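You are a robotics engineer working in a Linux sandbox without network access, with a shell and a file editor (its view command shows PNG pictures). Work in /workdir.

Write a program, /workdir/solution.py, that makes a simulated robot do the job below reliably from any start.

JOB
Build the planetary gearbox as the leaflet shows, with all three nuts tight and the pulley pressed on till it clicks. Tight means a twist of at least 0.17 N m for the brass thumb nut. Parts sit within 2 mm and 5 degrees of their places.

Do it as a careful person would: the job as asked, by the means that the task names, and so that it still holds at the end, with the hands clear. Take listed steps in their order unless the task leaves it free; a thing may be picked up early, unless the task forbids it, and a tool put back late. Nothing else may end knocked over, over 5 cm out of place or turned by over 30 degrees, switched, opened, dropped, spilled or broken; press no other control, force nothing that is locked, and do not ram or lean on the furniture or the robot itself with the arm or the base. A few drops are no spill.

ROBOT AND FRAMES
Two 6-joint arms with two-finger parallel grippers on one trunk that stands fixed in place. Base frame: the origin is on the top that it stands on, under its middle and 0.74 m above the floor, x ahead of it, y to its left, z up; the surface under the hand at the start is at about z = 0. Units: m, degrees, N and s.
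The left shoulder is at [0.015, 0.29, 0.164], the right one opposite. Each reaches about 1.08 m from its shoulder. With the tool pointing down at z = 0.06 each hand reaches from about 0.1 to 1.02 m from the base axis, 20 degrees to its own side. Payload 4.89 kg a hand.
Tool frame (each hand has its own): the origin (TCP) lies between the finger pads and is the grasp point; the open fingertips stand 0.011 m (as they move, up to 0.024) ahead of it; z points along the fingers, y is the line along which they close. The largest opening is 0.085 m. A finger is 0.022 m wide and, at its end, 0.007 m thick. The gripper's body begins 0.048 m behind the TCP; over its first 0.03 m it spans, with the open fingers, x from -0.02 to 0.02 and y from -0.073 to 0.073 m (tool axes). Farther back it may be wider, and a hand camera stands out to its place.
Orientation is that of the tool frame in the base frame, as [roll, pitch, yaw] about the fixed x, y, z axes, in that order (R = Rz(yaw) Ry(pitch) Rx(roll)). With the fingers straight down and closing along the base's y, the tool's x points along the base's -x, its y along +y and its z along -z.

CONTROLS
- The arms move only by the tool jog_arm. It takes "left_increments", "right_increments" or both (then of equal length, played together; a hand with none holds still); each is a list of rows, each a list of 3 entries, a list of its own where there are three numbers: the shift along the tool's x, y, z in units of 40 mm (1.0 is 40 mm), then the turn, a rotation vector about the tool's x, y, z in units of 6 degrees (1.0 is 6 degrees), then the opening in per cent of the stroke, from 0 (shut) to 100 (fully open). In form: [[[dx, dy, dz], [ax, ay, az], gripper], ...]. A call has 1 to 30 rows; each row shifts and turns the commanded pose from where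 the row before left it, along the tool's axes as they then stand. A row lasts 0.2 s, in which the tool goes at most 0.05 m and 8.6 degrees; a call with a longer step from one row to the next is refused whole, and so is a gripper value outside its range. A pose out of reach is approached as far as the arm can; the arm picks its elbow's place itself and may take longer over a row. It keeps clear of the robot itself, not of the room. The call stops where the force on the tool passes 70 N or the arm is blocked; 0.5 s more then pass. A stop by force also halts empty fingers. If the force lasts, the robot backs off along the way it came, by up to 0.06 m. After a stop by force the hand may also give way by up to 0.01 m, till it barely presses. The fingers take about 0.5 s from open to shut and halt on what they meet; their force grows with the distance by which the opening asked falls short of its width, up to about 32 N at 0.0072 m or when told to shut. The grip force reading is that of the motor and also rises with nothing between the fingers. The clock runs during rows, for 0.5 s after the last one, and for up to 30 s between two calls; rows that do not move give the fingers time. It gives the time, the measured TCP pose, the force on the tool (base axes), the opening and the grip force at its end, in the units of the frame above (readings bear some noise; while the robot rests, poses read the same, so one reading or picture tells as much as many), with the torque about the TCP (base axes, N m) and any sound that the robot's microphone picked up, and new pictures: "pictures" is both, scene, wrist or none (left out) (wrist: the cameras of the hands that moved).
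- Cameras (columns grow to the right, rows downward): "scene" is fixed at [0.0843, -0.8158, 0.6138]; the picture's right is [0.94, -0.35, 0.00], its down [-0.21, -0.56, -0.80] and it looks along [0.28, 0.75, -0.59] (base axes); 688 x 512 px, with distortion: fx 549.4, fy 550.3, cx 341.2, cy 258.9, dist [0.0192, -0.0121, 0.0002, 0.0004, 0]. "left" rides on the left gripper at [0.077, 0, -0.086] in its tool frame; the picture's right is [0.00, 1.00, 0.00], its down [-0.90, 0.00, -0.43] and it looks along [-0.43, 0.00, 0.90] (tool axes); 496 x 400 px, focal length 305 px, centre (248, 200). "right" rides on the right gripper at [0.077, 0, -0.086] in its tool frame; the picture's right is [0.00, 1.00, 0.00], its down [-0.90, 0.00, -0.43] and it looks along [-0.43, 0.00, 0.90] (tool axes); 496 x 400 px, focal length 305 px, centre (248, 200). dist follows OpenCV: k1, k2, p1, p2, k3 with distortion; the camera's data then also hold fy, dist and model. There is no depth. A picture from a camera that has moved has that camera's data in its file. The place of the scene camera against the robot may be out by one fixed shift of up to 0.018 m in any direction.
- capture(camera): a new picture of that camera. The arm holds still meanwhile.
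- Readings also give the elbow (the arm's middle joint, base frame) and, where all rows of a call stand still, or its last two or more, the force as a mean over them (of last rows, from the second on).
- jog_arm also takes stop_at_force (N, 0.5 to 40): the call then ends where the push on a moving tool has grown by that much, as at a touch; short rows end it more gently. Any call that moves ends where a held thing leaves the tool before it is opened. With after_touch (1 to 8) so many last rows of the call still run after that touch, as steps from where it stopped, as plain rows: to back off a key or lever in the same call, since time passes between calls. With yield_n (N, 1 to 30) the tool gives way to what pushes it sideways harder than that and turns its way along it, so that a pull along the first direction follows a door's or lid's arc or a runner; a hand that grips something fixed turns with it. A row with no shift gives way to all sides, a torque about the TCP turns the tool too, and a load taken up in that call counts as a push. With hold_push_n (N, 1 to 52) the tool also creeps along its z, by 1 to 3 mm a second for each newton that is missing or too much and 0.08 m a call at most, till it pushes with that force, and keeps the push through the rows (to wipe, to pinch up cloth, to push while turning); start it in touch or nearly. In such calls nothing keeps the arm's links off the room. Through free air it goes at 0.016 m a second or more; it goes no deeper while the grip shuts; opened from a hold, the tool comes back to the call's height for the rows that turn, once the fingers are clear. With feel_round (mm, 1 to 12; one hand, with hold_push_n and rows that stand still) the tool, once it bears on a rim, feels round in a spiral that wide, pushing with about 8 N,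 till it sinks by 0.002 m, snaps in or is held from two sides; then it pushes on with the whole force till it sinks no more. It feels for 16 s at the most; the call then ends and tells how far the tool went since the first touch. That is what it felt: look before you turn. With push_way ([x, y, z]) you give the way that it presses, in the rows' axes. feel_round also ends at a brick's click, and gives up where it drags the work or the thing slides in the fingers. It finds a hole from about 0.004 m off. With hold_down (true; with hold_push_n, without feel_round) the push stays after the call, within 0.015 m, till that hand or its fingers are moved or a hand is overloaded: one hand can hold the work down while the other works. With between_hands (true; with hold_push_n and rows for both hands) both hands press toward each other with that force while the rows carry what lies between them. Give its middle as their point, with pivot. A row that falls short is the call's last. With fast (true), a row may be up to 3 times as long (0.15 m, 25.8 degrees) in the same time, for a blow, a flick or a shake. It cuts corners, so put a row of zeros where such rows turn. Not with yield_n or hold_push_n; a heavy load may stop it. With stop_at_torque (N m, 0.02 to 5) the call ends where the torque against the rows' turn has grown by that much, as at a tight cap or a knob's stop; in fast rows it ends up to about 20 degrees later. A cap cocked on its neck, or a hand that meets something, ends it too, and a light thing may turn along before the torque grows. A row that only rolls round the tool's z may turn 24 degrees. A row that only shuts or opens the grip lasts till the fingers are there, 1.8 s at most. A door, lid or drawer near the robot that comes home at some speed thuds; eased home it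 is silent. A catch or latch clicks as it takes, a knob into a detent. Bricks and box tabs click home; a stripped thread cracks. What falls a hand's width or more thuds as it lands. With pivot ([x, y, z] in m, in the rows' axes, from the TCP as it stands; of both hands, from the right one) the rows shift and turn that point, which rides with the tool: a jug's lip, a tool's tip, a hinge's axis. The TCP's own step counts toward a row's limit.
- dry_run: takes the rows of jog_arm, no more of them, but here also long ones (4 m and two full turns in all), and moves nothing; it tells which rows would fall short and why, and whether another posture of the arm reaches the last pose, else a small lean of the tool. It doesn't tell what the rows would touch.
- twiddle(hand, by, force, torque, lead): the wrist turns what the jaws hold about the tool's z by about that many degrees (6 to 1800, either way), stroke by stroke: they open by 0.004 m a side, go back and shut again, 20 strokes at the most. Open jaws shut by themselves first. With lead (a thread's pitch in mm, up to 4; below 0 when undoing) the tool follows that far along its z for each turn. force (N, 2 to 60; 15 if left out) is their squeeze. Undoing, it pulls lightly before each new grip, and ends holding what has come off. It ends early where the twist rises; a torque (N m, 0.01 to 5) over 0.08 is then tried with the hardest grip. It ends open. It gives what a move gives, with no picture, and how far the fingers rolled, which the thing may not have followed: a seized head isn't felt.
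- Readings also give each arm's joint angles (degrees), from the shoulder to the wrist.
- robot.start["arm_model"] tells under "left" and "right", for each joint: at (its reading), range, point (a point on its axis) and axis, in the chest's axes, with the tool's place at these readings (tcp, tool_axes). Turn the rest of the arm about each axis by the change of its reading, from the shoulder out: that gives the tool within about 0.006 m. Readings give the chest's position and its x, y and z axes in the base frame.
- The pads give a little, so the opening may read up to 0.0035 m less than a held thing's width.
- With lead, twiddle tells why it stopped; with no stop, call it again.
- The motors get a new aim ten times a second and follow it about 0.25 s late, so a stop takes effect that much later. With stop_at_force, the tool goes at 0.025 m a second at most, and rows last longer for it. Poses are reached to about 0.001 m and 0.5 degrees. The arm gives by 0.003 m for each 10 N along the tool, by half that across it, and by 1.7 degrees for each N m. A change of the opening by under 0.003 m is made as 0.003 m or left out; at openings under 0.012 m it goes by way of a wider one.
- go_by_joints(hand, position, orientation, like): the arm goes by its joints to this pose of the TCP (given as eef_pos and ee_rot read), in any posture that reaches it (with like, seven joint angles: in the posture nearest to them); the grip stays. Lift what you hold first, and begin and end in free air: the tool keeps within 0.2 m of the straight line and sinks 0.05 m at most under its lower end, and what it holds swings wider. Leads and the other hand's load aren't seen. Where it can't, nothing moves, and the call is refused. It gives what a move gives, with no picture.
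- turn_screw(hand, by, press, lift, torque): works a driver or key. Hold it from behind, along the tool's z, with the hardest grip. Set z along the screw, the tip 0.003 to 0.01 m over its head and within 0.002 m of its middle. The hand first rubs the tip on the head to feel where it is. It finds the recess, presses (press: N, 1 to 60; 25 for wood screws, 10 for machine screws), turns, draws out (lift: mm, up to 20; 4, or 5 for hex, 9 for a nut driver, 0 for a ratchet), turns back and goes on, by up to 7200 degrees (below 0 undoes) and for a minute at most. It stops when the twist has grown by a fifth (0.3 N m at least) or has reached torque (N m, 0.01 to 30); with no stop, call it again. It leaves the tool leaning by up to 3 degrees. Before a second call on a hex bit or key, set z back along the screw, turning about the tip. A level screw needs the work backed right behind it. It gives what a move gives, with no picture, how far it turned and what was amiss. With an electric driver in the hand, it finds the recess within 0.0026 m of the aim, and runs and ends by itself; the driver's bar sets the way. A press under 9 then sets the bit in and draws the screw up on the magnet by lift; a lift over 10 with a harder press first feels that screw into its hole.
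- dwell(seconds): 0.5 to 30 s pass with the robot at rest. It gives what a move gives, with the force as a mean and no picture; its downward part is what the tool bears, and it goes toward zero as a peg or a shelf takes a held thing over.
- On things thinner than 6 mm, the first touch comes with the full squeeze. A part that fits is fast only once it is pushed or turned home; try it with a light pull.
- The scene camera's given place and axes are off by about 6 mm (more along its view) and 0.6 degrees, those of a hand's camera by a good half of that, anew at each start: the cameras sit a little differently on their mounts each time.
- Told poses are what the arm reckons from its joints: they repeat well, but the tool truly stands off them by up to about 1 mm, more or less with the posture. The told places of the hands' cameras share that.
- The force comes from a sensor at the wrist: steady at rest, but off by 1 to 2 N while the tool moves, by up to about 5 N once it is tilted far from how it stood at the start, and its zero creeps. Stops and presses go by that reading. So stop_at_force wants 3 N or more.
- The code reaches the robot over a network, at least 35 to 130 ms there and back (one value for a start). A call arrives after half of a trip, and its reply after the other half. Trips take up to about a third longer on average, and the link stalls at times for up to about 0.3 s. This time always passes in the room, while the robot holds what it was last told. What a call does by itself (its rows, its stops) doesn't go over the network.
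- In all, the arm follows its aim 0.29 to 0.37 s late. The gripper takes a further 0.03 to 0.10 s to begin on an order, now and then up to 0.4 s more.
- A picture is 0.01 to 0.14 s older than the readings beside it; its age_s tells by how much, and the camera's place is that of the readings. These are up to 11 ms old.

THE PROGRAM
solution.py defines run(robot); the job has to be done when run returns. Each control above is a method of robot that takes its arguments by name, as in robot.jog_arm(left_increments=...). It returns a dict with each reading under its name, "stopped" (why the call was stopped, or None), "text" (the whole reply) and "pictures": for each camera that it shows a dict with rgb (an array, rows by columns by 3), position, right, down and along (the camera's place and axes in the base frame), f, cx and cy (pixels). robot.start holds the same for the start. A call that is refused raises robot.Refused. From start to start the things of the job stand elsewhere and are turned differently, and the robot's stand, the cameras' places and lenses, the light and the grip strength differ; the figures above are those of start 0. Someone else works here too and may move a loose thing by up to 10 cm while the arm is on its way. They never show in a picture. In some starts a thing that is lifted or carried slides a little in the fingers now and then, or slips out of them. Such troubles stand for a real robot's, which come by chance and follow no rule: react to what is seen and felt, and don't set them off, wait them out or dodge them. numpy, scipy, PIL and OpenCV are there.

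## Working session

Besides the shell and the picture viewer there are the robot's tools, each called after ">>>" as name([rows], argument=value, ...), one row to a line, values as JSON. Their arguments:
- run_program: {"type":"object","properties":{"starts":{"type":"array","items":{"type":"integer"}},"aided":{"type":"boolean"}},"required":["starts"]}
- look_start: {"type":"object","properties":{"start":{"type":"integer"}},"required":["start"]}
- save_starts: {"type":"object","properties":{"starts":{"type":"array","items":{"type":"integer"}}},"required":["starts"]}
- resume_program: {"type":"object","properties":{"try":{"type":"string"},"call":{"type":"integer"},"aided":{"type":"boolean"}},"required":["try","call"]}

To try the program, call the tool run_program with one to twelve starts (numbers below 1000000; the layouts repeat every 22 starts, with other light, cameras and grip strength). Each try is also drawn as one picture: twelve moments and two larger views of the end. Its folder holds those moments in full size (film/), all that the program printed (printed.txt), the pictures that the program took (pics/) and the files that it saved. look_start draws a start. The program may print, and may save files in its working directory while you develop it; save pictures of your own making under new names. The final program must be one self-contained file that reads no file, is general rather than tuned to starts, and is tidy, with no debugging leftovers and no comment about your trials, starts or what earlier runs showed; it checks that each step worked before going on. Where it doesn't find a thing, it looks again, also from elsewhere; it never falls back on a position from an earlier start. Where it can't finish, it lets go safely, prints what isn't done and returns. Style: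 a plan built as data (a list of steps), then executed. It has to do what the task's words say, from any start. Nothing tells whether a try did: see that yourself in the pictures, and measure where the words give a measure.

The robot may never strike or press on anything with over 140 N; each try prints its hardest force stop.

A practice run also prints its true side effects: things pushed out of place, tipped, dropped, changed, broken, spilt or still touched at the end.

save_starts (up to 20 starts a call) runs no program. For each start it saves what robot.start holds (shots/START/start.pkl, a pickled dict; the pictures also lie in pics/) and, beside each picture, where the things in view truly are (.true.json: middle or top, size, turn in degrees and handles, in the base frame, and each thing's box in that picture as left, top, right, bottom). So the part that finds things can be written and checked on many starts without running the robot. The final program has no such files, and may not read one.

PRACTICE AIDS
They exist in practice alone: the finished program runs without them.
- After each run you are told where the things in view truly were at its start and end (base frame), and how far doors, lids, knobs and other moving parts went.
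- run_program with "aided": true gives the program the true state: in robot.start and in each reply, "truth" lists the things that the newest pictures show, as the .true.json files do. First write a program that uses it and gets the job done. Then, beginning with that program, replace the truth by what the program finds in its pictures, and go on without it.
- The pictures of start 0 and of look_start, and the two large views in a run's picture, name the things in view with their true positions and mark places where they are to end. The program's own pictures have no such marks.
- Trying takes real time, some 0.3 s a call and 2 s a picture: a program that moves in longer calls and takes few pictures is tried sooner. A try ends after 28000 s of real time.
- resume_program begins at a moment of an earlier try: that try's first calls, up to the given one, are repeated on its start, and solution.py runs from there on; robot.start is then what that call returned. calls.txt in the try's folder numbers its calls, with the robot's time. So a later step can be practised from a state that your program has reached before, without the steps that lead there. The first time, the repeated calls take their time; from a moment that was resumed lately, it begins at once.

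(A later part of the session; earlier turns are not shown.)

```bash
cd /workdir && cat src/p4_grips.py src/p5_table.py
```

```text
# ---------------------------------------------------------------- ways to hold a part

@dataclass(frozen=True)
class Neck:
    """Where the pads can hold a part: it has this width from low to high, across each of the closings."""
    width: float
    low: float
    high: float
    offset: float = 0.0
    closings: tuple = tuple(range(0, 180, 15))

    def point(self, closing, z):
        return np.r_[self.offset * unit(closing), z]


NECKS = {
    "large bearing": [Neck(42, 0, 12)],
    "carrier": [Neck(10, 29, 42), Neck(20, 0, 20)],
    "pin": [Neck(8, 0, 30)],
    "ring gear": [Neck(23.2, 0, 14, 50.9, STUD_ANGLES)],
    "planet gear": [Neck(18, 12, 22), Neck(32, 0, 12)],
    "sun gear": [Neck(12, 12, 46)],
    "cover": [Neck(42, 18, 28)],
    "thumb nut": [Neck(22, 5, 14)],
    "small bearing": [Neck(32, 0, 10)],
    "pulley": [Neck(34, 0, 16)],
}
WEIGHTS = {"ring gear": 3.0, "cover": 3.0}


@dataclass
class Hold:
    """A tool pose that holds a part. A relay only serves to set the part down again, in the pose 'landing'."""
    part: Thing
    tool: np.ndarray
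    width: float
    cost: float
    landing: np.ndarray = None
    spare: float = 14.0
    arm: Arm = None


def ends_up(part):
    """The part, and the same part described the other way up if its two ends are alike."""
    if part.sided or part.kind not in SAME_BOTH_ENDS:
        return [part]
    return [end for end in (part, part.turned_over()) if lean_of(end.pose) < 100]


def on_table(shape, pose):
    """The pose moved so that the shape rests on the table with its middle over the origin."""
    turned = nudged(pose, -apply(pose, [0, 0, shape.height / 2]))
    return raised(turned, -apply(turned, shape.skin)[:, 2].min())


def fitting_holds(part, tip):
    """Holds along the part's axis, with the fingertips this far above its foot."""
    neck = NECKS[part.kind][0]
    for end, closing, side in itertools.product(ends_up(part), neck.closings, (-90, 90)):
        if lean_of(end.pose) < 62:
            grip = tool_down(*neck.point(closing, tip + finger_reach(neck.width)), closing + side)
            yield Hold(end, end.pose @ grip, neck.width, 0.0)


def towing_holds(housing, way):
    """Holds on the stud that leads when the housing is drawn that way."""
    stud = max(apply(housing.pose, lifted(STUDS, 46)), key=lambda point: point @ way)
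    for yaw, lean in itertools.product(range(0, 360, 30), range(-30, 31, 15)):
        yield Hold(housing, tool_down(*stud, yaw, lean) @ frame(z=8 - finger_reach(5.6)), 5.6, abs(lean) / 10)


def pad_place(part, neck, closing, axes, landing, near):
    """The tool pose with these axes that has most of the neck between the pads while the fingers keep off the
    points near it, and that length."""
    middle = neck.point(closing, (neck.low + neck.high) / 2)
    to_tool = axes.T @ part.pose[:3, :3]
    line = np.arange(neck.low, neck.high, 0.5)[:, None] * Z - middle[2] * Z
    line, skin = line @ to_tool.T, (part.shape.skin - middle) @ to_tool.T
    wider = skin[(abs(skin[:, 1]) > neck.width / 2 + 0.8) & (abs(skin[:, 1]) < neck.width / 2 + 13)]
    near = (near - apply(part.pose, middle)) @ axes
    beside = abs(near[:, 1]) - neck.width / 2
    near = (near + np.outer(np.where(beside > 11.5, 5, -1), Z))[(beside > -1.5) & (beside < 18) & (near[:, 2] < 26)]
    tips = spread((20, 24), (X, Z), 1.0)

    def within(points, margin):
        return (abs(points[:, 0] - tips[:, :1]) < 11 + margin) & (points[:, 2] < tips[:, 2:] + margin)

    corners = np.array([(x, side * (neck.width / 2 + 4), 1.5) for x in (-12, 0, 12) for side in (-1, 1)])
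    length = within(line, -0.5).sum(1) / 2 * ~within(np.vstack([wider, near]), 1.2).any(1)
    length *= ~part.shape.holds(middle + (tips[:, None] + corners) @ to_tool).any(1)
    for pose in (part.pose, landing):
        up = pose[2, :3] @ to_tool.T
        length *= apply(pose, middle)[2] + tips @ up - 11 * abs(up[0]) > 1.0
    best = np.argmax(np.minimum(length, 14) - 0.05 * norm(tips, axis=1))
    tool = np.eye(4)
    tool[:3, :3], tool[:3, 3] = axes, apply(part.pose, middle) + axes @ (tips[best] - finger_reach(neck.width) * Z)
    return tool, length[best]


def relay_holds(part, points):
    """Holds, most of them slanted, by which the part can be set down elsewhere and more nearly upright."""
    near = points[norm(points - part.middle, axis=1) < part.shape.radius + 35]
    for end, neck in itertools.product(ends_up(part), NECKS[part.kind]):
        tilt, hand = lean_of(end.pose), finger_blocks(neck.width + 12) + HAND_BLOCKS
        level = heading(np.cross(Z, end.pose[:3, 2]) @ end.pose[:3, :3])
        lying = 20 < tilt < 160 and not neck.offset
        for closing, side in itertools.product([level] if lying else neck.closings, (-1, 1)):
            across = end.pose[:3, :3] @ np.r_[unit(closing), 0]
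            hinge = across if tilt > 20 and not neck.offset else end.pose[:3, :3] @ np.r_[unit(level), 0]
            for goal in {0, *map(abs, end.shape.falls)}:
                if not -10 < tilt - goal < 110:
                    continue
                turn = Rotation.from_rotvec(np.radians(goal - tilt) * hinge).as_matrix()
                landing = on_table(end.shape, nudged(end.pose, turn=(goal - tilt) * hinge))
                for lean in range(-60, 61, 5) if lying else (-60, -45, -35, -25, 0, 25, 35, 45, 60):
                    axes = nudged(tool_down(0, 0, 0, heading(across) + 90 * side), turn=lean * across)[:3, :3]
                    lean_after = np.degrees(np.arccos(np.clip(-(turn @ axes)[2, 2], -1, 1)))
                    if lean_after > 61:
                        continue
                    tool, length = pad_place(end, neck, closing, axes, landing, near)
                    tools = tool, landing @ inv(end.pose) @ tool
                    if length >= 3 and min(lowest(pose, hand) for pose in tools) > 0.3:
                        cost = 20 + goal / 3 + (lean ** 2 + lean_after ** 2) / 600 - min(length, 8)
                        yield Hold(end, tool, neck.width, cost, landing)


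def righting_holds(part):
    """The few best holds by which a part that has fallen over can be turned more nearly upright."""
    holds = [hold for hold in relay_holds(part, NO_POINTS) if lean_of(hold.landing) < lean_of(hold.part.pose) - 20]
    return sorted(holds, key=lambda hold: hold.cost)[:4]

# ---------------------------------------------------------------- the work on the table

CRUISE = 125.0
LOOSE_KINDS = ("housing", *NECKS, "shaft rest")
SPOTS = spread((160, 360), step=20) + [310, 0, 0]
FLANGED = ("housing", "ring gear", "cover")

# Rounds of (x, distance to the side, height, yaw, pitch) from which each hand looks the table over.
SURVEYS = (((470, 230, 300, 180, 0), (310, 230, 300, 180, 0), (170, 170, 300, 180, 0), (180, 150, 270, 180, -25)),
           ((520, 400, 300, 150, 0), (330, 400, 240, 100, 0), (440, 110, 290, 180, 0), (300, 110, 230, 200, 0),
            (170, 130, 230, 130, -15)))

# Where to look for a missing part, in this order: all over the table, or under one of the wide parts.
HIDING_PLACES = ("table", "carrier", "table", "cover", "ring gear", "table")


def merit(thing):
    return (thing.score + 0.1 * (lean_of(thing.pose) < 5)) * (1 + 0.4 * thing.detail)


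class Table:
    """What lies where, and the two arms that look at it and move it."""

    def __init__(self, robot):
        readings = dict(robot.start)
        self.arms = [Arm(robot, side, readings) for side in ("left", "right")]
        self.arm = self.arms[1]
        self.fixed = [Thing("stand", np.eye(4))]
        self.loose, self.built = [], []
        self.load, self.width, self.landing = None, 0.0, None
        self.wall = self.kept_free = NO_POINTS
        self.surveys = itertools.cycle(SURVEYS[::-1])

    # ---- moving about

    def obstacles(self, without=None):
        things = self.fixed + self.loose + self.built
        bounds = [self.wall, self.kept_free] if self.load else [self.wall]
        return np.vstack(bounds + [thing.skin for thing in things if thing is not without])

    def lifted_clear(self, pose, points, margin):
        """The pose raised till the hand and its load keep the margin from everything."""
        gap = self.arm.gap if self.load else STROKE
        while min(self.arm.clearance(pose, gap, points, self.load)) < margin and pose[2, 3] < 420:
            pose = raised(pose, 8)
        return pose

    def route(self, goal):
        """Poses to the goal over whatever is in the way; a load is carried low and slowly."""
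        arm, points = self.arm, self.obstacles()
        step, margin, slope = (20, 15, 1.2) if self.load else (40, 24, 0.7)
        way = [arm.tool] + arm.sweep(arm.tool, goal, step)
        if self.load:
            way[1:-1] = [at_height(pose, min(way[0][2, 3], goal[2, 3])) for pose in way[1:-1]]
        else:
            way = [at_height(pose, max(pose[2, 3], CRUISE)) for pose in way]
        heights = np.array([self.lifted_clear(pose, points, margin)[2, 3] for pose in way])
        run = np.cumsum([0, *(norm((a - b)[:2, 3]) for a, b in zip(way, way[1:]))])
        heights = (heights - slope * abs(run - run[:, None])).max(1)
        return [at_height(pose, z) for pose, z in zip(way, heights)] + [goal]

    def travel(self, goal, look=False):
        go = self.arm.look if look else self.arm.move
        with self.watching_load():
            return go(*self.route(goal), step=32 if self.load else 49)

    def look_from(self, pose):
        if not self.load:
            self.arm.opening = STROKE
        return self.travel(self.lifted_clear(pose, self.obstacles(), 15), look=True)

    def park(self):
        spot = tool_down(450, self.arm.sign * 600, 300, 180 + self.arm.sign * 40)
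        if norm((self.arm.tool - spot)[:3, 3]) > 20:
            self.travel(spot)

    def use(self, arm):
        if arm is not self.arm:
            self.park()
            self.arm = arm

    # ---- looking

    def take_in(self, view, kinds=LOOSE_KINDS):
        """Brings the list of loose things up to date with a view; gives those found in it."""
        self.loose = [thing for thing in self.loose if not is_gone(thing, view)]
        cut_off = [thing for thing in self.loose if 0 < view.share_shown(thing) < 0.9]
        found = detect(view, kinds, self.fixed + self.built + cut_off)
        for new in found:
            rivals = [old for old in self.loose if old.excludes(new)]
            if all(merit(new) > merit(old) for old in rivals):
                self.loose = [old for old in self.loose if old not in rivals] + [new]
        LOG("found", [(t.kind, fmt(t.pose), round(t.score, 2)) for t in found])  #D
        return found

    def survey_views(self, stations):
        views = []
        for arm in sorted(self.arms, key=lambda a: a is not self.arm):
            self.use(arm)
            views += [(arm, self.look_from(tool_down(x, arm.sign * y, z, arm.sign * yaw, pitch)))
                      for x, y, z, yaw, pitch in stations]
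        return views

    def take_in_all(self, views, kinds=LOOSE_KINDS):
        """Takes in a survey; what it shows overrules what was known before."""
        self.loose = [replace(t, score=t.score / 2, detail=0) if t.kind in kinds else t for t in self.loose]
        for view in views:
            self.take_in(view, kinds)
        self.loose = [thing for thing in self.loose if not any(is_gone(thing, view) for view in views)]

    def survey(self, kinds=LOOSE_KINDS):
        """Looks the table over again, from other stations than the last time."""
        self.take_in_all([view for _, view in self.survey_views(next(self.surveys))], kinds)

    def look_around(self):
        """The first look: finds the leaflet and the parts, and the true places of the two hand cameras."""
        for arm in self.arms:
            arm.move(at_height(arm.tool, max(300, arm.tool[2, 3])))
        self.use(self.arms[0])
        taken = self.survey_views(SURVEYS[0])
        self.fixed[1:] = find_leaflet([view for _, view in taken])
        self.take_in_all([view for _, view in taken], FLANGED)
        for arm in self.arms[::-1]:
            self.use(arm)
            self.calibrate()
        taken = [View(view.picture, view.tool, arm.mount, view.gap) for arm, view in taken]
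        self.fixed[1:] = find_leaflet(taken)
        self.wall = spread((700, 250), (Y, Z), 30) + [self.fixed[-1].skin[:, 0].max() + 10, 0, 250]
        self.loose = []
        self.take_in_all(taken)

    def views_round(self, part):
        """Poses from which the camera sees the part from all sides; near the arm's base they lean away from it."""
        arm = self.arm
        out = part.middle[:2] - arm.base
        for lean in (0, 12, 24, 36):
            top = nudged(frame(*part.middle), turn=lean * np.r_[unit(heading(out) + 90), 0])
            poses = [top @ tool_down(0, 0, z, arm.plane(out) + 180 + turn) @ frame(back)
                     for turn, back, z in ((-100, 0, 85), (-30, -20, 170), (30, -45, 75), (100, 0, 85))]
            if all(map(arm.suits, poses)):
                return poses
        return []

    def calibrate(self):
        """Finds the camera's place on the hand, by looking at one large part from all sides."""
        arm = self.arm
        for _ in range(4):
            parts = [t for t in self.loose if t.kind in FLANGED and t.score > 0.45 and self.views_round(t)]
            if parts:
                part = max(parts, key=lambda thing: (thing.kind == "housing", thing.score))
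                mount = find_mount(part, [self.look_from(pose) for pose in self.views_round(part)])
                if mount is not None:
                    arm.mount = mount
                    return
                self.loose.remove(part)
            self.survey(FLANGED)
            self.use(arm)
        raise Trouble(f"the {arm.side} hand's camera could not be calibrated")

    def lying(self, kind):
        return [thing for thing in self.loose if thing.kind == kind]

    def candidate(self, kind):
        """The likeliest loose part of this kind; it is searched for if none is known."""
        for place in HIDING_PLACES:
            if self.lying(kind):
                break
            if place == "table":
                self.survey()
            elif self.lying(place):
                self.look_under(self.candidate(place))
        if not self.lying(kind):
            raise Impasse(f"no {kind} is to be seen")
        return max(self.lying(kind), key=lambda thing: min(thing.score, 0.45) + 0.15 * (lean_of(thing.pose) < 5)
                   + 0.05 * (self.arm.sign * thing.middle[1] > 0))

    def look_under(self, part):
        """Lifts the part well clear of its place, sets it down elsewhere and looks at where it stood."""
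        self.kept_free = np.vstack([lifted(disc(r, part.middle[:2]), 20) for r in (10, part.shape.radius)])
        self.take(part, 0, [])
        self.look_near(part.middle)

    def inspect(self, hold):
        """Measures the part from close by: from the side from which it is to be taken, else from above."""
        part = hold.part
        for tool in (hold.tool, self.arm.overlook(part.middle)):
            view = self.look_from(nudged(tool, part.middle - tool[:3, 3]) @ frame(-25, 0, -85 - part.shape.radius / 2))
            self.loose = [t for t in self.loose if t.kind != part.kind or norm(t.middle - part.middle) > 5]
            found = [thing for thing in self.take_in(view) if thing.kind == part.kind]
            found += [thing for thing in [refined(part, view)] if thing.score > 0.55]
            near = [thing for thing in found if norm(thing.middle - part.middle) < 30]
            if near:
                nearest = way_up(max(near, key=score_of), view, part)
                self.loose = [thing for thing in self.loose if norm(thing.middle - nearest.middle) > 8] + [nearest]
                return nearest
        self.look_near(part.middle)
        raise Trouble(f"the {part.kind} is not where it was")

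    def look_near(self, point):
        """Takes in the surroundings of a point from higher up."""
        self.take_in(self.look_from(self.arm.overlook(point)))

    # ---- taking and setting down

    def best_hold(self, part, *choices):
        """The best hold of the first of the choices, as (holds, arms), that has one; its arm is then in use."""
        points = self.obstacles(part)
        for holds, arms in choices:
            rated = []
            for hold, arm in itertools.product(holds if arms else (), arms):
                for spare in (14, 7):
                    apart = arm.room(hold.tool, hold.width + spare, points)
                    if apart > 1.2:
                        cost = (hold.cost - min(apart, 10) - spare / 4 + abs(arm.polar(hold.tool)[3]) / 40
                                + 3 * (arm is not self.arm) - arm.sign * part.middle[1] / 100)
                        rated.append(replace(hold, cost=cost, spare=spare, arm=arm))
                        break
            for hold in sorted(rated, key=lambda h: h.cost)[:50]:
                self.use(hold.arm)
                if hold.arm.reaches(hold.tool):
                    return hold
        raise Trouble(f"the {part.kind} cannot be gripped where it lies")

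    def choose_hold(self, part, tip, fitters, arms):
        """The best way for one of the arms to take the part: so that a fitter can fit it, else as a relay."""
        return self.best_hold(part, (fitting_holds(part, tip), [arm for arm in arms if arm in fitters]),
                              (relay_holds(part, self.obstacles(part)), arms))

    def pick(self, part, hold):
        arm = self.arm
        back = finger_reach(hold.width) - apply(inv(hold.tool), part.skin)[:, 2].min() + 10
        arm.opening = hold.width + hold.spare
        arm.move(*self.route(hold.tool @ frame(z=-back - 15)), hold.tool @ frame(z=-back), step=40)
        blocked = arm.jog(hold.tool, step=4.5, stop_at_force=5)["stopped"]
        if not blocked:
            arm.grip(0)
        LOG("grip", round(arm.gap, 1), arm.read("grasp_force"), "err", fmt(inv(hold.tool) @ arm.tool), blocked)  #D
        self.loose.remove(part)
        if blocked or not -3.5 < arm.gap - hold.width < 2:
            self.let_go(hold.width + hold.spare, back + 10)
            self.look_near(part.middle)
            raise Trouble(f"the fingers did not get hold of the {part.kind}")
        held = inv(arm.tool) @ hold.part.pose
        self.load, self.width = hold.part.at(nudged(held, (inv(hold.tool) @ hold.part.pose - held)[1, 3] * Y)), arm.gap
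        self.landing = on_table(part.shape, np.eye(4)) if hold.landing is None else hold.landing

    @contextmanager
    def watching_load(self):
        """If the part has left the fingers in the enclosed moves, looks where it has fallen and raises Trouble."""
        try:
            yield
        finally:
            if self.load and self.arm.gap < self.width - 3.5:
                lost = self.load.at(self.arm.tool @ self.load.pose)
                LOG("SLIP", lost.kind, fmt(lost.pose), "gearbox", self.built and (lost.middle - self.built[0].middle).round(), said(self.arm))  #D
                self.let_go(self.width + 7, 60)
                self.look_near(lost.middle)
                LOG("  lies", truth_of(self.arm, lost))  #D
                raise Trouble(f"the {lost.kind} slipped out of the fingers")

    def let_go(self, opening, retreat):
        self.arm.grip(opening)
        self.load = None
        self.arm.move(self.arm.tool @ frame(z=-retreat), step=20)

    def lay_down(self, height):
        """Lowers the load till it bears or the tool is down at this height, and lets go of it."""
        arm, load = self.arm, self.load
        with self.watching_load():
            arm.jog(at_height(arm.tool, height), step=1.8, stop_at_force=3 + WEIGHTS.get(load.kind, 0))
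        self.let_go(self.width + 12, finger_reach(self.width) - load.skin[:, 2].min() + 10)

    def set_down(self, fitters):
        """Sets the load down on a free spot from which one of the fitters can take it."""
        arm, load, points = self.arm, self.load, self.obstacles()
        away = norm((SPOTS - (arm.tool @ load.pose)[:3, 3])[:, :2], axis=1)
        room = cKDTree(points[:, :2]).query(SPOTS[:, :2])[0] - load.shape.radius
        ease = np.minimum(np.max([a.ease(SPOTS) for a in fitters], axis=0), arm.own_side(SPOTS))
        costs = away - 8 * np.minimum(room, 40) + 1e3 * (room < 12) + 1e3 * (ease < 20) + 300 * (away < 35)
        next_holds, rated = righting_holds(load.at(self.landing)), []
        for k, yaw in itertools.product(np.argsort(costs)[:24], range(0, 360, 30)):
            spot = frame(*SPOTS[k], yaw)
            tool = spot @ self.landing @ inv(load.pose)
            apart = arm.room(tool, self.width + 12, points)
            if apart > 6:
                stuck = all(a.room(spot @ h.tool, h.width + 14, points) < 6 for a in self.arms for h in next_holds)
                twist = abs(arm.polar(tool)[3] - arm.polar(arm.tool)[3])
                rated.append((costs[k] + twist - 5 * apart + 500 * stuck, spot @ self.landing, tool))
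        for _, pose, tool in sorted(rated, key=lambda r: r[0])[:20]:
            if arm.reaches(tool):
                self.travel(raised(tool, 16))
                self.lay_down(tool[2, 3] - 4)
                LOG("set down", load.kind, fmt(pose))  #D
                self.loose.append(Thing(load.kind, pose, score=1.0, sided=load.sided))
                self.kept_free = NO_POINTS
                return
        raise Trouble(f"there is no free spot for the {load.kind}")

    def take(self, part, tip, fitters):
        """Has a close look at a part and takes it; tells whether it is now held so that it can be fitted."""
        part = self.inspect(self.choose_hold(part, tip, fitters, self.arms))
        return self.seize(part, self.choose_hold(part, tip, fitters, [self.arm]), fitters)

    def seize(self, part, hold, fitters):
        """Picks the part up, and sets it down again if the hold is a relay; tells whether it is still held."""
        LOG("hold", self.arm.side, fmt(hold.tool), hold.width, hold.spare, "relay" if hold.landing is not None else "direct", "part", fmt(part.pose))  #D
        self.pick(part, hold)
        if hold.landing is not None:
            self.set_down(fitters or self.arms)
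        return hold.landing is None

    def lane_for(self, part, goals):
        """Points along the straight way by which the part can slide to one of the goals with the fewest other
        parts in its way, and those parts."""
        here, rated = part.middle[:2], []
        keep_off = {thing: np.minimum(norm(thing.skin[:, :2] - here, axis=1) - 1, part.shape.radius + 12)
                    for thing in self.fixed + self.loose if thing is not part}
        for goal in goals:
            lane = np.linspace(part.pose[:3, 3], goal, 20)
            tree = cKDTree(lane[:, :2])
            met = [thing for thing, least in keep_off.items() if (tree.query(thing.skin[:, :2])[0] < least).any()]
            if all(thing.kind in NECKS for thing in met):
                rated.append((norm(goal[:2] - here) + 150 * len(met), lane, met))
        if not rated:
            raise Trouble(f"there is no way to a free spot for the {part.kind}")
        return min(rated, key=lambda r: r[0])[1:]

    def tow(self, housing, goals):
        """Draws the housing, which is too heavy to carry, to one of the goals, or takes one part out of its way."""
        lane, met = self.lane_for(housing, goals)
        LOG("lane", lane[[0, -1]].round().tolist(), [(t.kind, t.middle.round().tolist()) for t in met])  #D
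        if met:
            self.kept_free = np.vstack([lifted(disc(housing.shape.radius + 5, point[:2]), 0) for point in lane])
            self.take(met[0], 0, [])
            return
        way = (lane[-1] - lane[0]) / norm(lane[-1] - lane[0])
        housing = self.inspect(self.best_hold(housing, (towing_holds(housing, way), self.arms)))
        self.pick(housing, self.best_hold(housing, (towing_holds(housing, way), [self.arm])))
        arm, pads = self.arm, [0, 0, finger_reach(self.width) - 8]
        self.load, self.kept_free = None, NO_POINTS
        arm.jog(nudged(arm.tool, (lane[-1] + STUD_CIRCLE * way - apply(arm.tool, pads)) * [1, 1, 0]), step=8)
        housing = housing.at(frame(*(apply(arm.tool, pads) - STUD_CIRCLE * way)[:2], 0, yaw_of(housing.pose)))
        self.loose.append(housing)
        self.let_go(self.width + 14, 60)
        self.loose[-1] = relocate(housing, self.look_from(arm.overlook(housing.middle)), 40)
        LOG("towed", fmt(housing.pose), fmt(self.loose[-1].pose), self.loose[-1].score)  #D
```

```bash
cd /workdir && cat src/p6_build.py; cat dev/hook.py
```

```text
# ---------------------------------------------------------------- the plan

@dataclass(frozen=True)
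class Step:
    """One thing to do with one part. Heights are above the housing's foot: seat is that of the part's foot when it
    is home, entry that at which it can first meet the gearbox. The fingertips hold the part tip above its foot.
    The remedies are tried in turn where it catches on its way in."""
    action: str
    kind: str
    tip: float = 0.0
    seat: float = 0.0
    entry: float = 0.0
    place: tuple = (0.0, 0.0)
    rides_on: str = "housing"
    remedies: tuple = ("rub", "hard rub", "feel")
    optional: bool = False

    def __str__(self):
        return f"{self.action} the {self.kind}"


PLAN = [
    Step("explore", "table"),
    Step("stand", "housing"),
    Step("clear", "housing's surroundings", optional=True),
    Step("seat", "large bearing", tip=6.8, seat=8, entry=14, remedies=("rub", "feel", "hard rub")),
    Step("seat", "carrier", tip=30.5, seat=1, entry=20),
    *[Step("seat", "pin", tip=14, seat=24, entry=30, place=hole, rides_on="carrier") for hole in PIN_HOLES],
    Step("seat", "ring gear", tip=3, seat=30, entry=69),
    *[Step("seat", "planet gear", tip=14.5, seat=30, entry=54, place=pin, rides_on="carrier") for pin in PIN_HOLES],
    Step("seat", "sun gear", tip=27, seat=30, entry=43),
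    Step("seat", "cover", tip=19.5, seat=44, entry=89),
    *[Step("screw", "thumb nut", tip=5.5, seat=62, entry=69, place=stud) for stud in STUDS],
    Step("seat", "small bearing", tip=6, seat=66, entry=89),
    *[Step(action, "pulley", tip=2, seat=78, entry=89) for action in ("seat", "press")],
]
ATTEMPTS = 16
HOME_WITHIN = 1.5
RUBS = {"rub": (0.7, 6), "hard rub": (1.4, 10), "last push": (0.5, 12)}
NUT_TORQUES = (0.24,) * 4 + (0.21,) * 2 + (0.19,) * 4
PRESS_FORCES = (20, 32, 45)
RECORD_TWISTS, FURTHER_TWISTS = (-65, 65), (0, 140)


@dataclass
class Record:
    """Views of the gearbox as it was after the last step, the arm that took them, and the housing's pose then."""
    arm: Arm
    views: list
    pose: np.ndarray


class Gearbox(Table):
    """Carries out the steps of the plan."""

    def __init__(self, robot):
        super().__init__(robot)
        self.record, self.disturbed = None, False

    @property
    def clicked(self):
        return any(arm.clicked for arm in self.arms)

    def part(self, kind):
        return next(thing for thing in self.built if thing.kind == kind)

    def all_of(self, *kinds):
        return [thing for thing in self.built if thing.kind in kinds]

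    def top(self):
        return max(thing.skin[:, 2].max() for thing in self.built)

    def shift(self, things, moved):
        """Moves things of the gearbox as a fit has moved the first of them."""
        motion = moved.pose @ inv(things[0].pose)
        for thing in things:
            thing.pose = motion @ thing.pose

    def measure(self, view):
        """Brings the gearbox's place, and the turn of its carrier, up to date; tells whether it was found."""
        held = [self.load.at(view.tool @ self.load.pose)] if self.load else []
        top = self.all_of(*FLANGED)[-1]
        others = held + [thing for thing in self.built if thing is not top]
        moved, = fit([search(top, view, spread((5, 5), step=1), (-2, 0, 2), others)], [view], others=others)
        score = edge_score(moved, view, others)
        LOG("gearbox by", top.kind, fmt(inv(top.pose) @ moved.pose), round(score, 2))  #D
        if score < 0.4:
            return False
        self.shift([top] + others[len(held):], moved)
        if self.all_of("carrier") and not self.all_of("cover"):
            self.measure_rotor(view, held)
        return True

    def measure_rotor(self, view, held):
        """Brings the turn of the carrier, and that of each planet gear on it, up to date."""
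        rotor, marks = self.all_of("carrier", "pin", "planet gear"), self.all_of("carrier", "pin")
        others = held + [thing for thing in self.built if thing not in rotor]

        def turned(angle):
            motion = rotor[0].pose @ frame(yaw=angle) @ inv(rotor[0].pose)
            return [thing.at(motion @ thing.pose) for thing in marks]

        best = max(range(-30, 31, 2), key=lambda a: sum(edge_score(t, view, others) for t in turned(a)) - abs(a) / 300)
        self.shift(rotor, fit(turned(best), [view], (0.5, 0.5, 0, 0, 0, 3), others + self.all_of("planet gear"))[0])
        LOG("carrier", fmt(inv(self.built[0].pose) @ rotor[0].pose))  #D
        for planet in self.all_of("planet gear"):
            around = held + [thing for thing in self.built if thing is not planet]
            planet.pose = search(planet, view, spread((1, 1)), np.arange(-12, 12, 1.5), around).pose

    def seat_of(self, step):
        """The pose in which the part is home; gears are turned so that their teeth mesh."""
        housing = self.built[0].pose
        place = apply(self.part(step.rides_on).pose, [*step.place, 0])[:2]
        yaw = yaw_of(housing)
        if step.kind == "planet gear":
            bearing = heading(place - housing[:2, 3])
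            yaw = bearing - (bearing - yaw_of(self.part("ring gear").pose) - 90) * RING_TEETH / PLANET_TEETH
        if step.kind == "sun gear":
            phases = []
            for planet in self.all_of("planet gear"):
                bearing = heading((planet.pose - housing)[:2, 3])
                facing = yaw_of(planet.pose) - bearing - 180
                phases.append(SUN_TEETH * bearing + 180 - facing * PLANET_TEETH)
            LOG("sun phases", wrap(np.array(phases)).round())  #D
            yaw = heading(unit(np.array(phases)).sum(0)) / SUN_TEETH
        return frame(*place, step.seat, yaw)

    def fitting_pose(self, step):
        """Of the turns at which the part is the same, the seat that leaves the hand most room."""
        arm, seat, points, rated = self.arm, self.seat_of(step), self.obstacles(), []
        for turn in np.arange(0, 360, self.load.shape.period or 10):
            turned = seat @ frame(yaw=turn)
            tool = turned @ inv(self.load.pose)
            if arm.suits(tool):
                apart, twist = arm.clearance(tool, self.width + 7, points)[0], arm.polar(tool)[3]
                rated.append((min(apart, 6) - abs(twist) / 100 - abs(twist - arm.polar(arm.tool)[3]) / 50, turned))
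        if not rated:
            raise Trouble(f"the {step.kind} cannot be fitted the way it is held")
        return max(rated, key=lambda r: r[0])[1]

    def fitters(self, step):
        """The arms that can work at the step's seat."""
        return [arm for arm in self.arms if arm.ease(self.seat_of(step)[:3, 3]) > 5]

    def line_up(self, step):
        """Takes a look from beside the gearbox and brings the part over its seat. Gives the tool's pose for the
        part at home, or None if the part has to be taken anew."""
        arm, radius, top = self.arm, self.load.shape.radius, self.top() + 16
        tool = at_height(self.fitting_pose(step), top) @ inv(self.load.pose)
        over = tool_down(*self.built[0].middle[:2], tool[2, 3], yaw_of(tool))
        bearings = (0,) if radius > 30 else range(-75, 76, 25)
        stations = filter(arm.suits, (over @ frame(*-min(60 + radius, 82) * unit(bearing)) for bearing in bearings))
        view = self.look_from(min(stations, key=lambda station: norm((station - arm.tool)[:2, 3]), default=over))
        held, firm = in_fingers(self.load.at(view.tool @ self.load.pose), view)
        self.load = held.at(inv(view.tool) @ held.pose)
        if not firm:
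            return None
        if not self.measure(view):
            self.find_gearbox()
            self.travel(at_height(self.fitting_pose(step), top) @ inv(self.load.pose))
        home = self.fitting_pose(step) @ inv(self.load.pose)
        above = raised(home, step.entry - step.seat + 5)
        with self.watching_load():
            arm.move(*arm.sweep(arm.tool, at_height(home, arm.tool[2, 3]), 26), raised(above, 6), above, step=27)
            arm.settle(above)
        return home

    def find_gearbox(self):
        """Looks for the gearbox from higher up, after it was not where it had been."""
        top = self.all_of(*FLANGED)[-1]
        view = self.look_from(self.arm.overlook(top.middle))
        found = relocate(top, view, 110)
        if found.score > 0.35:
            self.shift([top] + [thing for thing in self.built if thing is not top], found)
        if not self.measure(view):
            raise Trouble("the gearbox is not to be seen")

    def lower(self, home):
        """Lowers the part till it bears; gives how far the tool then stands above home."""
        arm = self.arm
        with self.watching_load():
            arm.jog(at_height(arm.tool, home[2, 3] - 2.5), step=1.6, rest=2, stop_at_force=5)
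        LOG("lowered", fmt(inv(home) @ arm.tool), arm.read("wrist_force"))  #D
        return arm.tool[2, 3] - home[2, 3]

    def rub(self, radius, push):
        """Leads the part round a small circle under a light push, and rocks it about its axis."""
        arm, period = self.arm, self.load.shape.period
        axis, rock = arm.tool @ self.load.pose, min(180 / period, period / 3) if period else 0
        circle = [nudged(axis, [*radius * unit(a), 0], rock * unit(a)[1] * Z) for a in range(0, 450, 45)]
        with self.watching_load():
            arm.jog(*[pose @ inv(self.load.pose) for pose in (*circle, axis)], rest=2, hold_push_n=push)
        LOG("rubbed", radius, fmt(inv(axis) @ arm.tool @ self.load.pose), arm.read("wrist_force"))  #D

    def work_in(self, step, home):
        """Lowers the part to its home, and feels for the way in where it catches; tells whether it got there."""
        fruitless, left = 0, self.lower(home)
        while left > HOME_WITHIN and fruitless < len(step.remedies):
            if step.remedies[fruitless] in RUBS:
                self.rub(*RUBS[step.remedies[fruitless]])
            else:
                self.arm.jog(rest=3, hold_push_n=10, feel_round=3)
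                LOG("felt", fmt(inv(home) @ self.arm.tool), said(self.arm))  #D
            before, left = left, self.lower(home)
            fruitless = 0 if before - left > HOME_WITHIN else fruitless + 1
        return left <= HOME_WITHIN

    def push_home(self, step, home):
        """Works the part in, with a last firm push if it stops just short."""
        if not self.work_in(step, home):
            return False
        if self.arm.tool[2, 3] - home[2, 3] > HOME_WITHIN / 2:
            self.rub(*RUBS["last push"])
            self.lower(home)
        return True

    def run_down(self, step, home):
        """Runs the nut down its stud and tightens it; if it binds on the way, takes it off again."""
        arm = self.arm
        if not self.work_in(step, raised(home, step.entry - step.seat - 1.2)):
            return False
        for torque in NUT_TORQUES:
            stopped = self.twiddle(1800, lead=1.0, torque=torque)["stopped"]
            LOG("twiddled", fmt(inv(home) @ arm.tool), said(arm), arm.read("wrist_torque"))  #D
            offset = (arm.tool - home)[:3, 3]
            if stopped and offset[2] > 3:
                break
            if stopped and "torque asked for" in stopped:
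                return True
            arm.move(nudged(arm.tool, -offset + max(offset[2], 0) * Z))
        for _ in range(4):
            self.twiddle(-1800, lead=-1.0)
            LOG("undone", fmt(inv(home) @ arm.tool), said(arm))  #D
            if arm.gap < self.width + 2:
                break
        arm.grip(0)
        return False

    def twiddle(self, degrees, **options):
        with self.watching_load():
            reply = self.arm.call("twiddle", hand=self.arm.side, by=degrees, force=15, **options)
        self.arm.opening = self.arm.gap
        return reply

    def press_till_click(self, part):
        """Presses on the part with the shut fingertips, harder each time; tells whether it has clicked."""
        arm = self.arm
        touch = tool_down(*part.middle[:2], part.skin[:, 2].max() + finger_reach(0), yaw_of(arm.tool))
        arm.grip(0)
        arm.move(at_height(touch, arm.tool[2, 3]), raised(touch, 8))
        arm.jog(raised(touch, -4), step=1.6, rest=2, stop_at_force=5)
        LOG("touched", fmt(inv(touch) @ arm.tool), arm.read("wrist_force"), self.clicked)  #D
        for force in PRESS_FORCES:
            arm.jog(rest=10, hold_push_n=force)
            LOG("pressed", force, fmt(inv(touch) @ arm.tool), arm.read("wrist_force"), self.clicked)  #D
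            if self.clicked:
                break
        arm.jog(raised(touch, 60), step=20)
        return self.clicked

    def look_at_gearbox(self, twist):
        """A view of the gearbox from above, with the wrist so turned."""
        view = self.look_from(self.arm.overlook(self.built[0].middle, self.top() + 72) @ frame(yaw=twist) @ frame(-25))
        self.measure(view)
        return view

    def put_on_record(self):
        """Takes and keeps two views of the gearbox, by which to find what falls on it later."""
        twists = sorted(RECORD_TWISTS, key=lambda twist: abs(twist + self.arm.polar(self.arm.tool)[3]))
        views = [self.look_at_gearbox(twist) for twist in twists]
        return Record(self.arm, views, self.built[0].pose)

    def confirm(self, placed):
        """Looks whether the part sits in its seat; if so, it stays a part of the gearbox."""
        others = list(self.built)
        self.built.append(placed)
        record = self.put_on_record()
        for view in itertools.chain(record.views, map(self.look_at_gearbox, FURTHER_TWISTS)):
            seen, = fit([placed], [view], (1, 1, 0.2, 0.5, 0.5, 5 * bool(placed.shape.period)), others)
            LOG("placed", fmt(inv(placed.pose) @ seen.pose), round(edge_score(seen, view, others), 2), truth_of(self.arm, placed))  #D
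            if edge_score(seen, view, others) > 0.42 and norm((seen.middle - placed.middle)[:2]) < 2.2:
                self.record, self.disturbed = record, False
                return True
        self.built.pop()
        return False

    def stray(self, step):
        """The step's part, if an earlier attempt has left it on or against the gearbox, else None."""
        self.use(self.record.arm)
        views = [self.look_from(view.tool) for view in self.record.views]
        self.measure(views[-1])
        motion = self.record.pose @ inv(self.built[0].pose)
        changed = [changes(step.kind, view, before, motion) for view, before in zip(views, self.record.views)]
        views += [self.look_at_gearbox(twist) for twist in FURTHER_TWISTS]
        DUMP(self, step.kind, views, motion)  #D
        part = find_stray(step.kind, views, changed, self.built)
        LOG("  truly", part and truth_of(self.arm, part))  #D
        self.loose = [t for t in self.loose if not (self.built[0].covers(t.middle) or part and part.excludes(t))]
        if part:
            part = ends_up(part)[0]
            if self.has_entered(part, step):
                foot = part.middle[2] - part.shape.height / 2
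                part.pose = frame(*self.seat_of(step)[:2, 3], max(foot, step.seat), yaw_of(part.pose))
            self.loose.append(part)
        return part

    def has_entered(self, part, step):
        """Whether the part stands in line with its seat, and no higher than where it first meets the gearbox."""
        aside, foot = norm(part.middle[:2] - self.seat_of(step)[:2, 3]), part.middle[2] - part.shape.height / 2
        return lean_of(part.pose) < min(10, 150 / part.shape.size) and aside < 2 and foot < step.entry + 1.5

    def fit_part(self, step, insert):
        """Takes the step's part, inserts it and checks that it is home."""
        fitters, stray = self.fitters(step), self.stray(step) if self.disturbed else None
        self.disturbed = True
        if not (self.seize(stray, self.choose_hold(stray, step.tip, fitters, self.arms), fitters) if stray
                else self.take(self.candidate(step.kind), step.tip, fitters)):
            self.disturbed = False
            return False
        for _ in range(2):
            held = self.load.at(self.arm.tool @ self.load.pose)
            entered = self.has_entered(held, step)
            home = raised(self.arm.tool, step.seat - held.pose[2, 3]) if entered else self.line_up(step)
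            if home is None:
                break
            placed = self.load.at(home @ self.load.pose)
            if insert(step, home):
                self.let_go(max(self.width + 7, self.arm.opening), placed.shape.height - step.tip + 10)
                return self.confirm(placed)
            with self.watching_load():
                self.arm.move(at_height(self.arm.tool, home[2, 3] + step.entry - step.seat + 10), step=4)
        return False

    # ---- the actions of the plan: each makes one attempt, and tells whether the step is done

    def explore(self, step):
        self.look_around()
        return True

    def stand(self, step):
        """Has the housing stand where a hand can reach all of its seats."""
        def margin(places):
            return np.minimum(np.max([arm.ease(places) for arm in self.arms], axis=0) - 60, places[..., 0] - 160)

        housing = self.candidate(step.kind)
        if margin(housing.middle) < 0:
            self.tow(housing, SPOTS[margin(SPOTS) > 15])
            return False
        self.loose.remove(housing)
        self.built.append(housing)
        self.use(max(self.arms, key=lambda arm: min(arm.ease(housing.middle), 60) + (arm is self.arm)))
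        self.record = self.put_on_record()
        return True

    def clear(self, step):
        """Moves away the parts that the growing gearbox would hem in before their turn comes."""
        def has_room(part, tip, points):
            points = np.vstack([points, self.obstacles(part)])
            return any(arm.room(hold.tool, hold.width + 7, points) > 3
                       for hold in fitting_holds(part, tip) for arm in self.arms)

        to_come = NO_POINTS
        for later in (later for later in PLAN if later.seat):
            for part in self.lying(later.kind):
                if not has_room(part, later.tip, to_come) and has_room(part, later.tip, NO_POINTS):
                    self.kept_free = lifted(disc(STUD_CIRCLE + 30, self.built[0].middle[:2]), 0)
                    self.take(part, later.tip, [])
                    return False
            seated = Thing(later.kind, self.built[0].pose @ frame(*later.place, later.seat))
            to_come = np.vstack([to_come, seated.skin])
        return True

    def seat(self, step):
        return self.fit_part(step, self.push_home)

    def screw(self, step):
        return self.fit_part(step, self.run_down)

    def press(self, step):
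        """Presses the part on. One that goes home without a click is upside down: it comes off to be turned over."""
        if not (self.all_of(step.kind) or self.seat(step)):
            return False
        if self.press_till_click(self.part(step.kind)):
            return True
        part = replace(self.built.pop().turned_over(), sided=True)
        self.loose.append(part)
        self.seize(part, self.choose_hold(part, step.tip, [], self.arms), self.fitters(step))
        return False

    def put_aside(self):
        """Sets down what the hand holds."""
        if self.load:
            self.set_down([self.arm])

    def carry_out(self, step):
        """Makes attempts at a step till it is done."""
        attempt = getattr(self, step.action)
        for _ in range(ATTEMPTS):
            try:
                self.put_aside()
                if attempt(step):
                    return
            except (Trouble, self.arm.robot.Refused) as error:
                print(f"While trying to {step}: {error}.")
        if not step.optional:
            raise Impasse(f"no attempt to {step} worked")

    def withdraw(self):
        """Sets down what is held, right below if need be, and takes the hand away."""
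        for action in (self.put_aside, lambda: self.load and self.lay_down(10), self.park):
            try:
                action()
            except (Trouble, self.arm.robot.Refused) as error:
                print(f"While withdrawing: {error}.")


def run(robot):
    gearbox, remaining = Gearbox(robot), list(PLAN)
    gearbox, remaining = HOOK(gearbox, remaining)  #D
    try:
        while remaining:
            SAVE(gearbox, remaining)  #D
            gearbox.carry_out(remaining[0])
            remaining.pop(0)
        print("The gearbox is built.")
    except Impasse as error:
        print(f"Stopped: {error}. Not done: {', '.join(map(str, remaining))}.")
    finally:
        gearbox.withdraw()

import pickle,sys,time,traceback
RESUME=None; STOP=99; SKIP=()
_G={}; _T0=time.time()
def LOG(*a):
    print('[%d %.0fs %.0fr]'%(_G['robot'].n,_G['rd'].get('time_s',0),time.process_time()),*a,file=_G['log'])
def said(arm): return [l[:150] for l in arm.readings['text'].split('\n') if not l.startswith(('left','right','time','chest','pictures'))]
def truth_of(arm,t):
    c=[q for q in arm.readings.get('truth',[]) if NAMES.get(q['name'],q['name'])==t.kind]
    if c: q=min(c,key=lambda q:norm(np.array(q['centre'][:2])*1000-t.middle[:2])); return q['centre'],q['foot_top_z'],q['yaw'],q['tilt']
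def HOOK(g,rem):
    _G.update(robot=g.arm.robot,rd=g.arm.readings,views=[])
    if RESUME:
        S=pickle.load(open(RESUME,'rb')); g.arm.robot.n=S['n']; rem=rem[S['k']:]
        for k in('fixed','loose','built'): setattr(g,k,[Thing(*t) for t in S[k]])
        for a in g.arms: a.mount,a.opening=S[a.side]
        g.arm=g.arms[S['arm']]; g.wall=S.get('wall',g.wall)
        if S.get('record'): r=S['record']; g.record=Record(g.arms[r[0]],[View(dict(rgb=q[2],f=305.,cx=248.,cy=200.),*q[3:6]) for q in r[1]],r[2])
        elif g.built: g.record=g.put_on_record()
    return g,[s for s in rem if PLAN.index(s) not in SKIP]
def SAVE(g,rem):
    k=PLAN.index(rem[0]); LOG('=====',k,rem[0].kind)
    pickle.dump(dict(n=_G['robot'].n,k=k,wall=g.wall,record=g.record and (g.arms.index(g.record.arm),[vrec(v) for v in g.record.views],g.record.pose),arm=g.arms.index(g.arm),**{a.side:(a.mount,a.opening) for a in g.arms},**{n:[(t.kind,t.pose,t.score,t.detail) for t in getattr(g,n)] for n in('fixed','loose','built')}),open('state%d.pkl'%k,'wb'))
    if k>=STOP: raise Impasse('dev stop')
_look=Arm.look
def look(self,*p,**o):
    v=_look(self,*p,**o); _G['views'].append((_G['robot'].n,self.side,v.rgb,v.tool,v.mount,v.gap,self.readings.get('truth'))); return v
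Arm.look=look
_call=Arm.call
def call(self,c,**k):
    r=_call(self,c,**k); x=[l for l in said(self) if 'changed by as much' not in l and 'head pan' not in l and c!='twiddle']
    if x: LOG('   said',x)
    return r
Arm.call=call
_run=run
def run(robot):
    _G['log']=open('log.txt','w',buffering=1); r=Counting(robot)
    if RESUME: r.start=dict(r.start,arm_model=pickle.load(open('/workdir/shots/0/start.pkl','rb'))['arm_model'])
    global print
    import builtins
    def print(*a,**k):
        if 'file' not in k: LOG('PRINT',*a)
        builtins.print(*a,**k)
    try: _run(r)
    except Exception: traceback.print_exc(file=_G['log']); raise
    finally: pickle.dump(_G['views'],open('views.pkl','wb'))
def QUICK():
    PLAN[14:17]=[replace(s,action='seat',seat=67.8,entry=70) for s in PLAN[14:17]]
DROPS=None
def vrec(v): return (0,'',v.rgb,v.tool,v.mount,v.gap,None)
def DUMP(g,kind,views,motion):
    n=_G['robot'].n
    pickle.dump(dict(kind=kind,views=[vrec(v) for v in views],before=[vrec(v) for v in g.record.views],motion=motion,truth=g.arm.readings.get('truth'),wall=g.wall,**{k:[(t.kind,t.pose,t.score,t.detail) for t in getattr(g,k)] for k in('fixed','loose','built')}),open('stray%d.pkl'%n,'wb'))
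_line_up=Gearbox.line_up; _move=Arm.move
def line_up(g,step):
    k=PLAN.index(step); rng=_G.setdefault('rng',np.random.default_rng(int(abs(g.built[0].pose[0,3])*1e4)))
    if DROPS and k not in _G.setdefault('dropped',set()):
        _G['dropped'].add(k)
        if rng.random()<DROPS.get(k,0): _G['drop']=(rng.uniform(.2,.9),g.width)
    try: return _line_up(g,step)
    finally: _G.pop('drop',None)
def move(a,*poses,**o):
    if 'drop' in _G and o.get('step')==27:
        share,w=_G.pop('drop'); rows=a.rows(poses,27,8.4); L=np.cumsum([norm(r[0]) for r in rows]); k=int(np.searchsorted(L,share*L[-1]))
        rows=rows[:k+1]+[[[0,0,0],[0,0,0],0]]*2
        for r in rows[k:]: r[2]=(w+6)/STROKE*100
        a.call('jog_arm',**{a.side+'_increments':rows[-30:]}); LOG('DROPPED',round(share,2))
        a.opening=w+6; _move(a,raised(a.tool,50)); a.grip(0); return
    return _move(a,*poses,**o)
Gearbox.line_up=line_up; Arm.move=move
```

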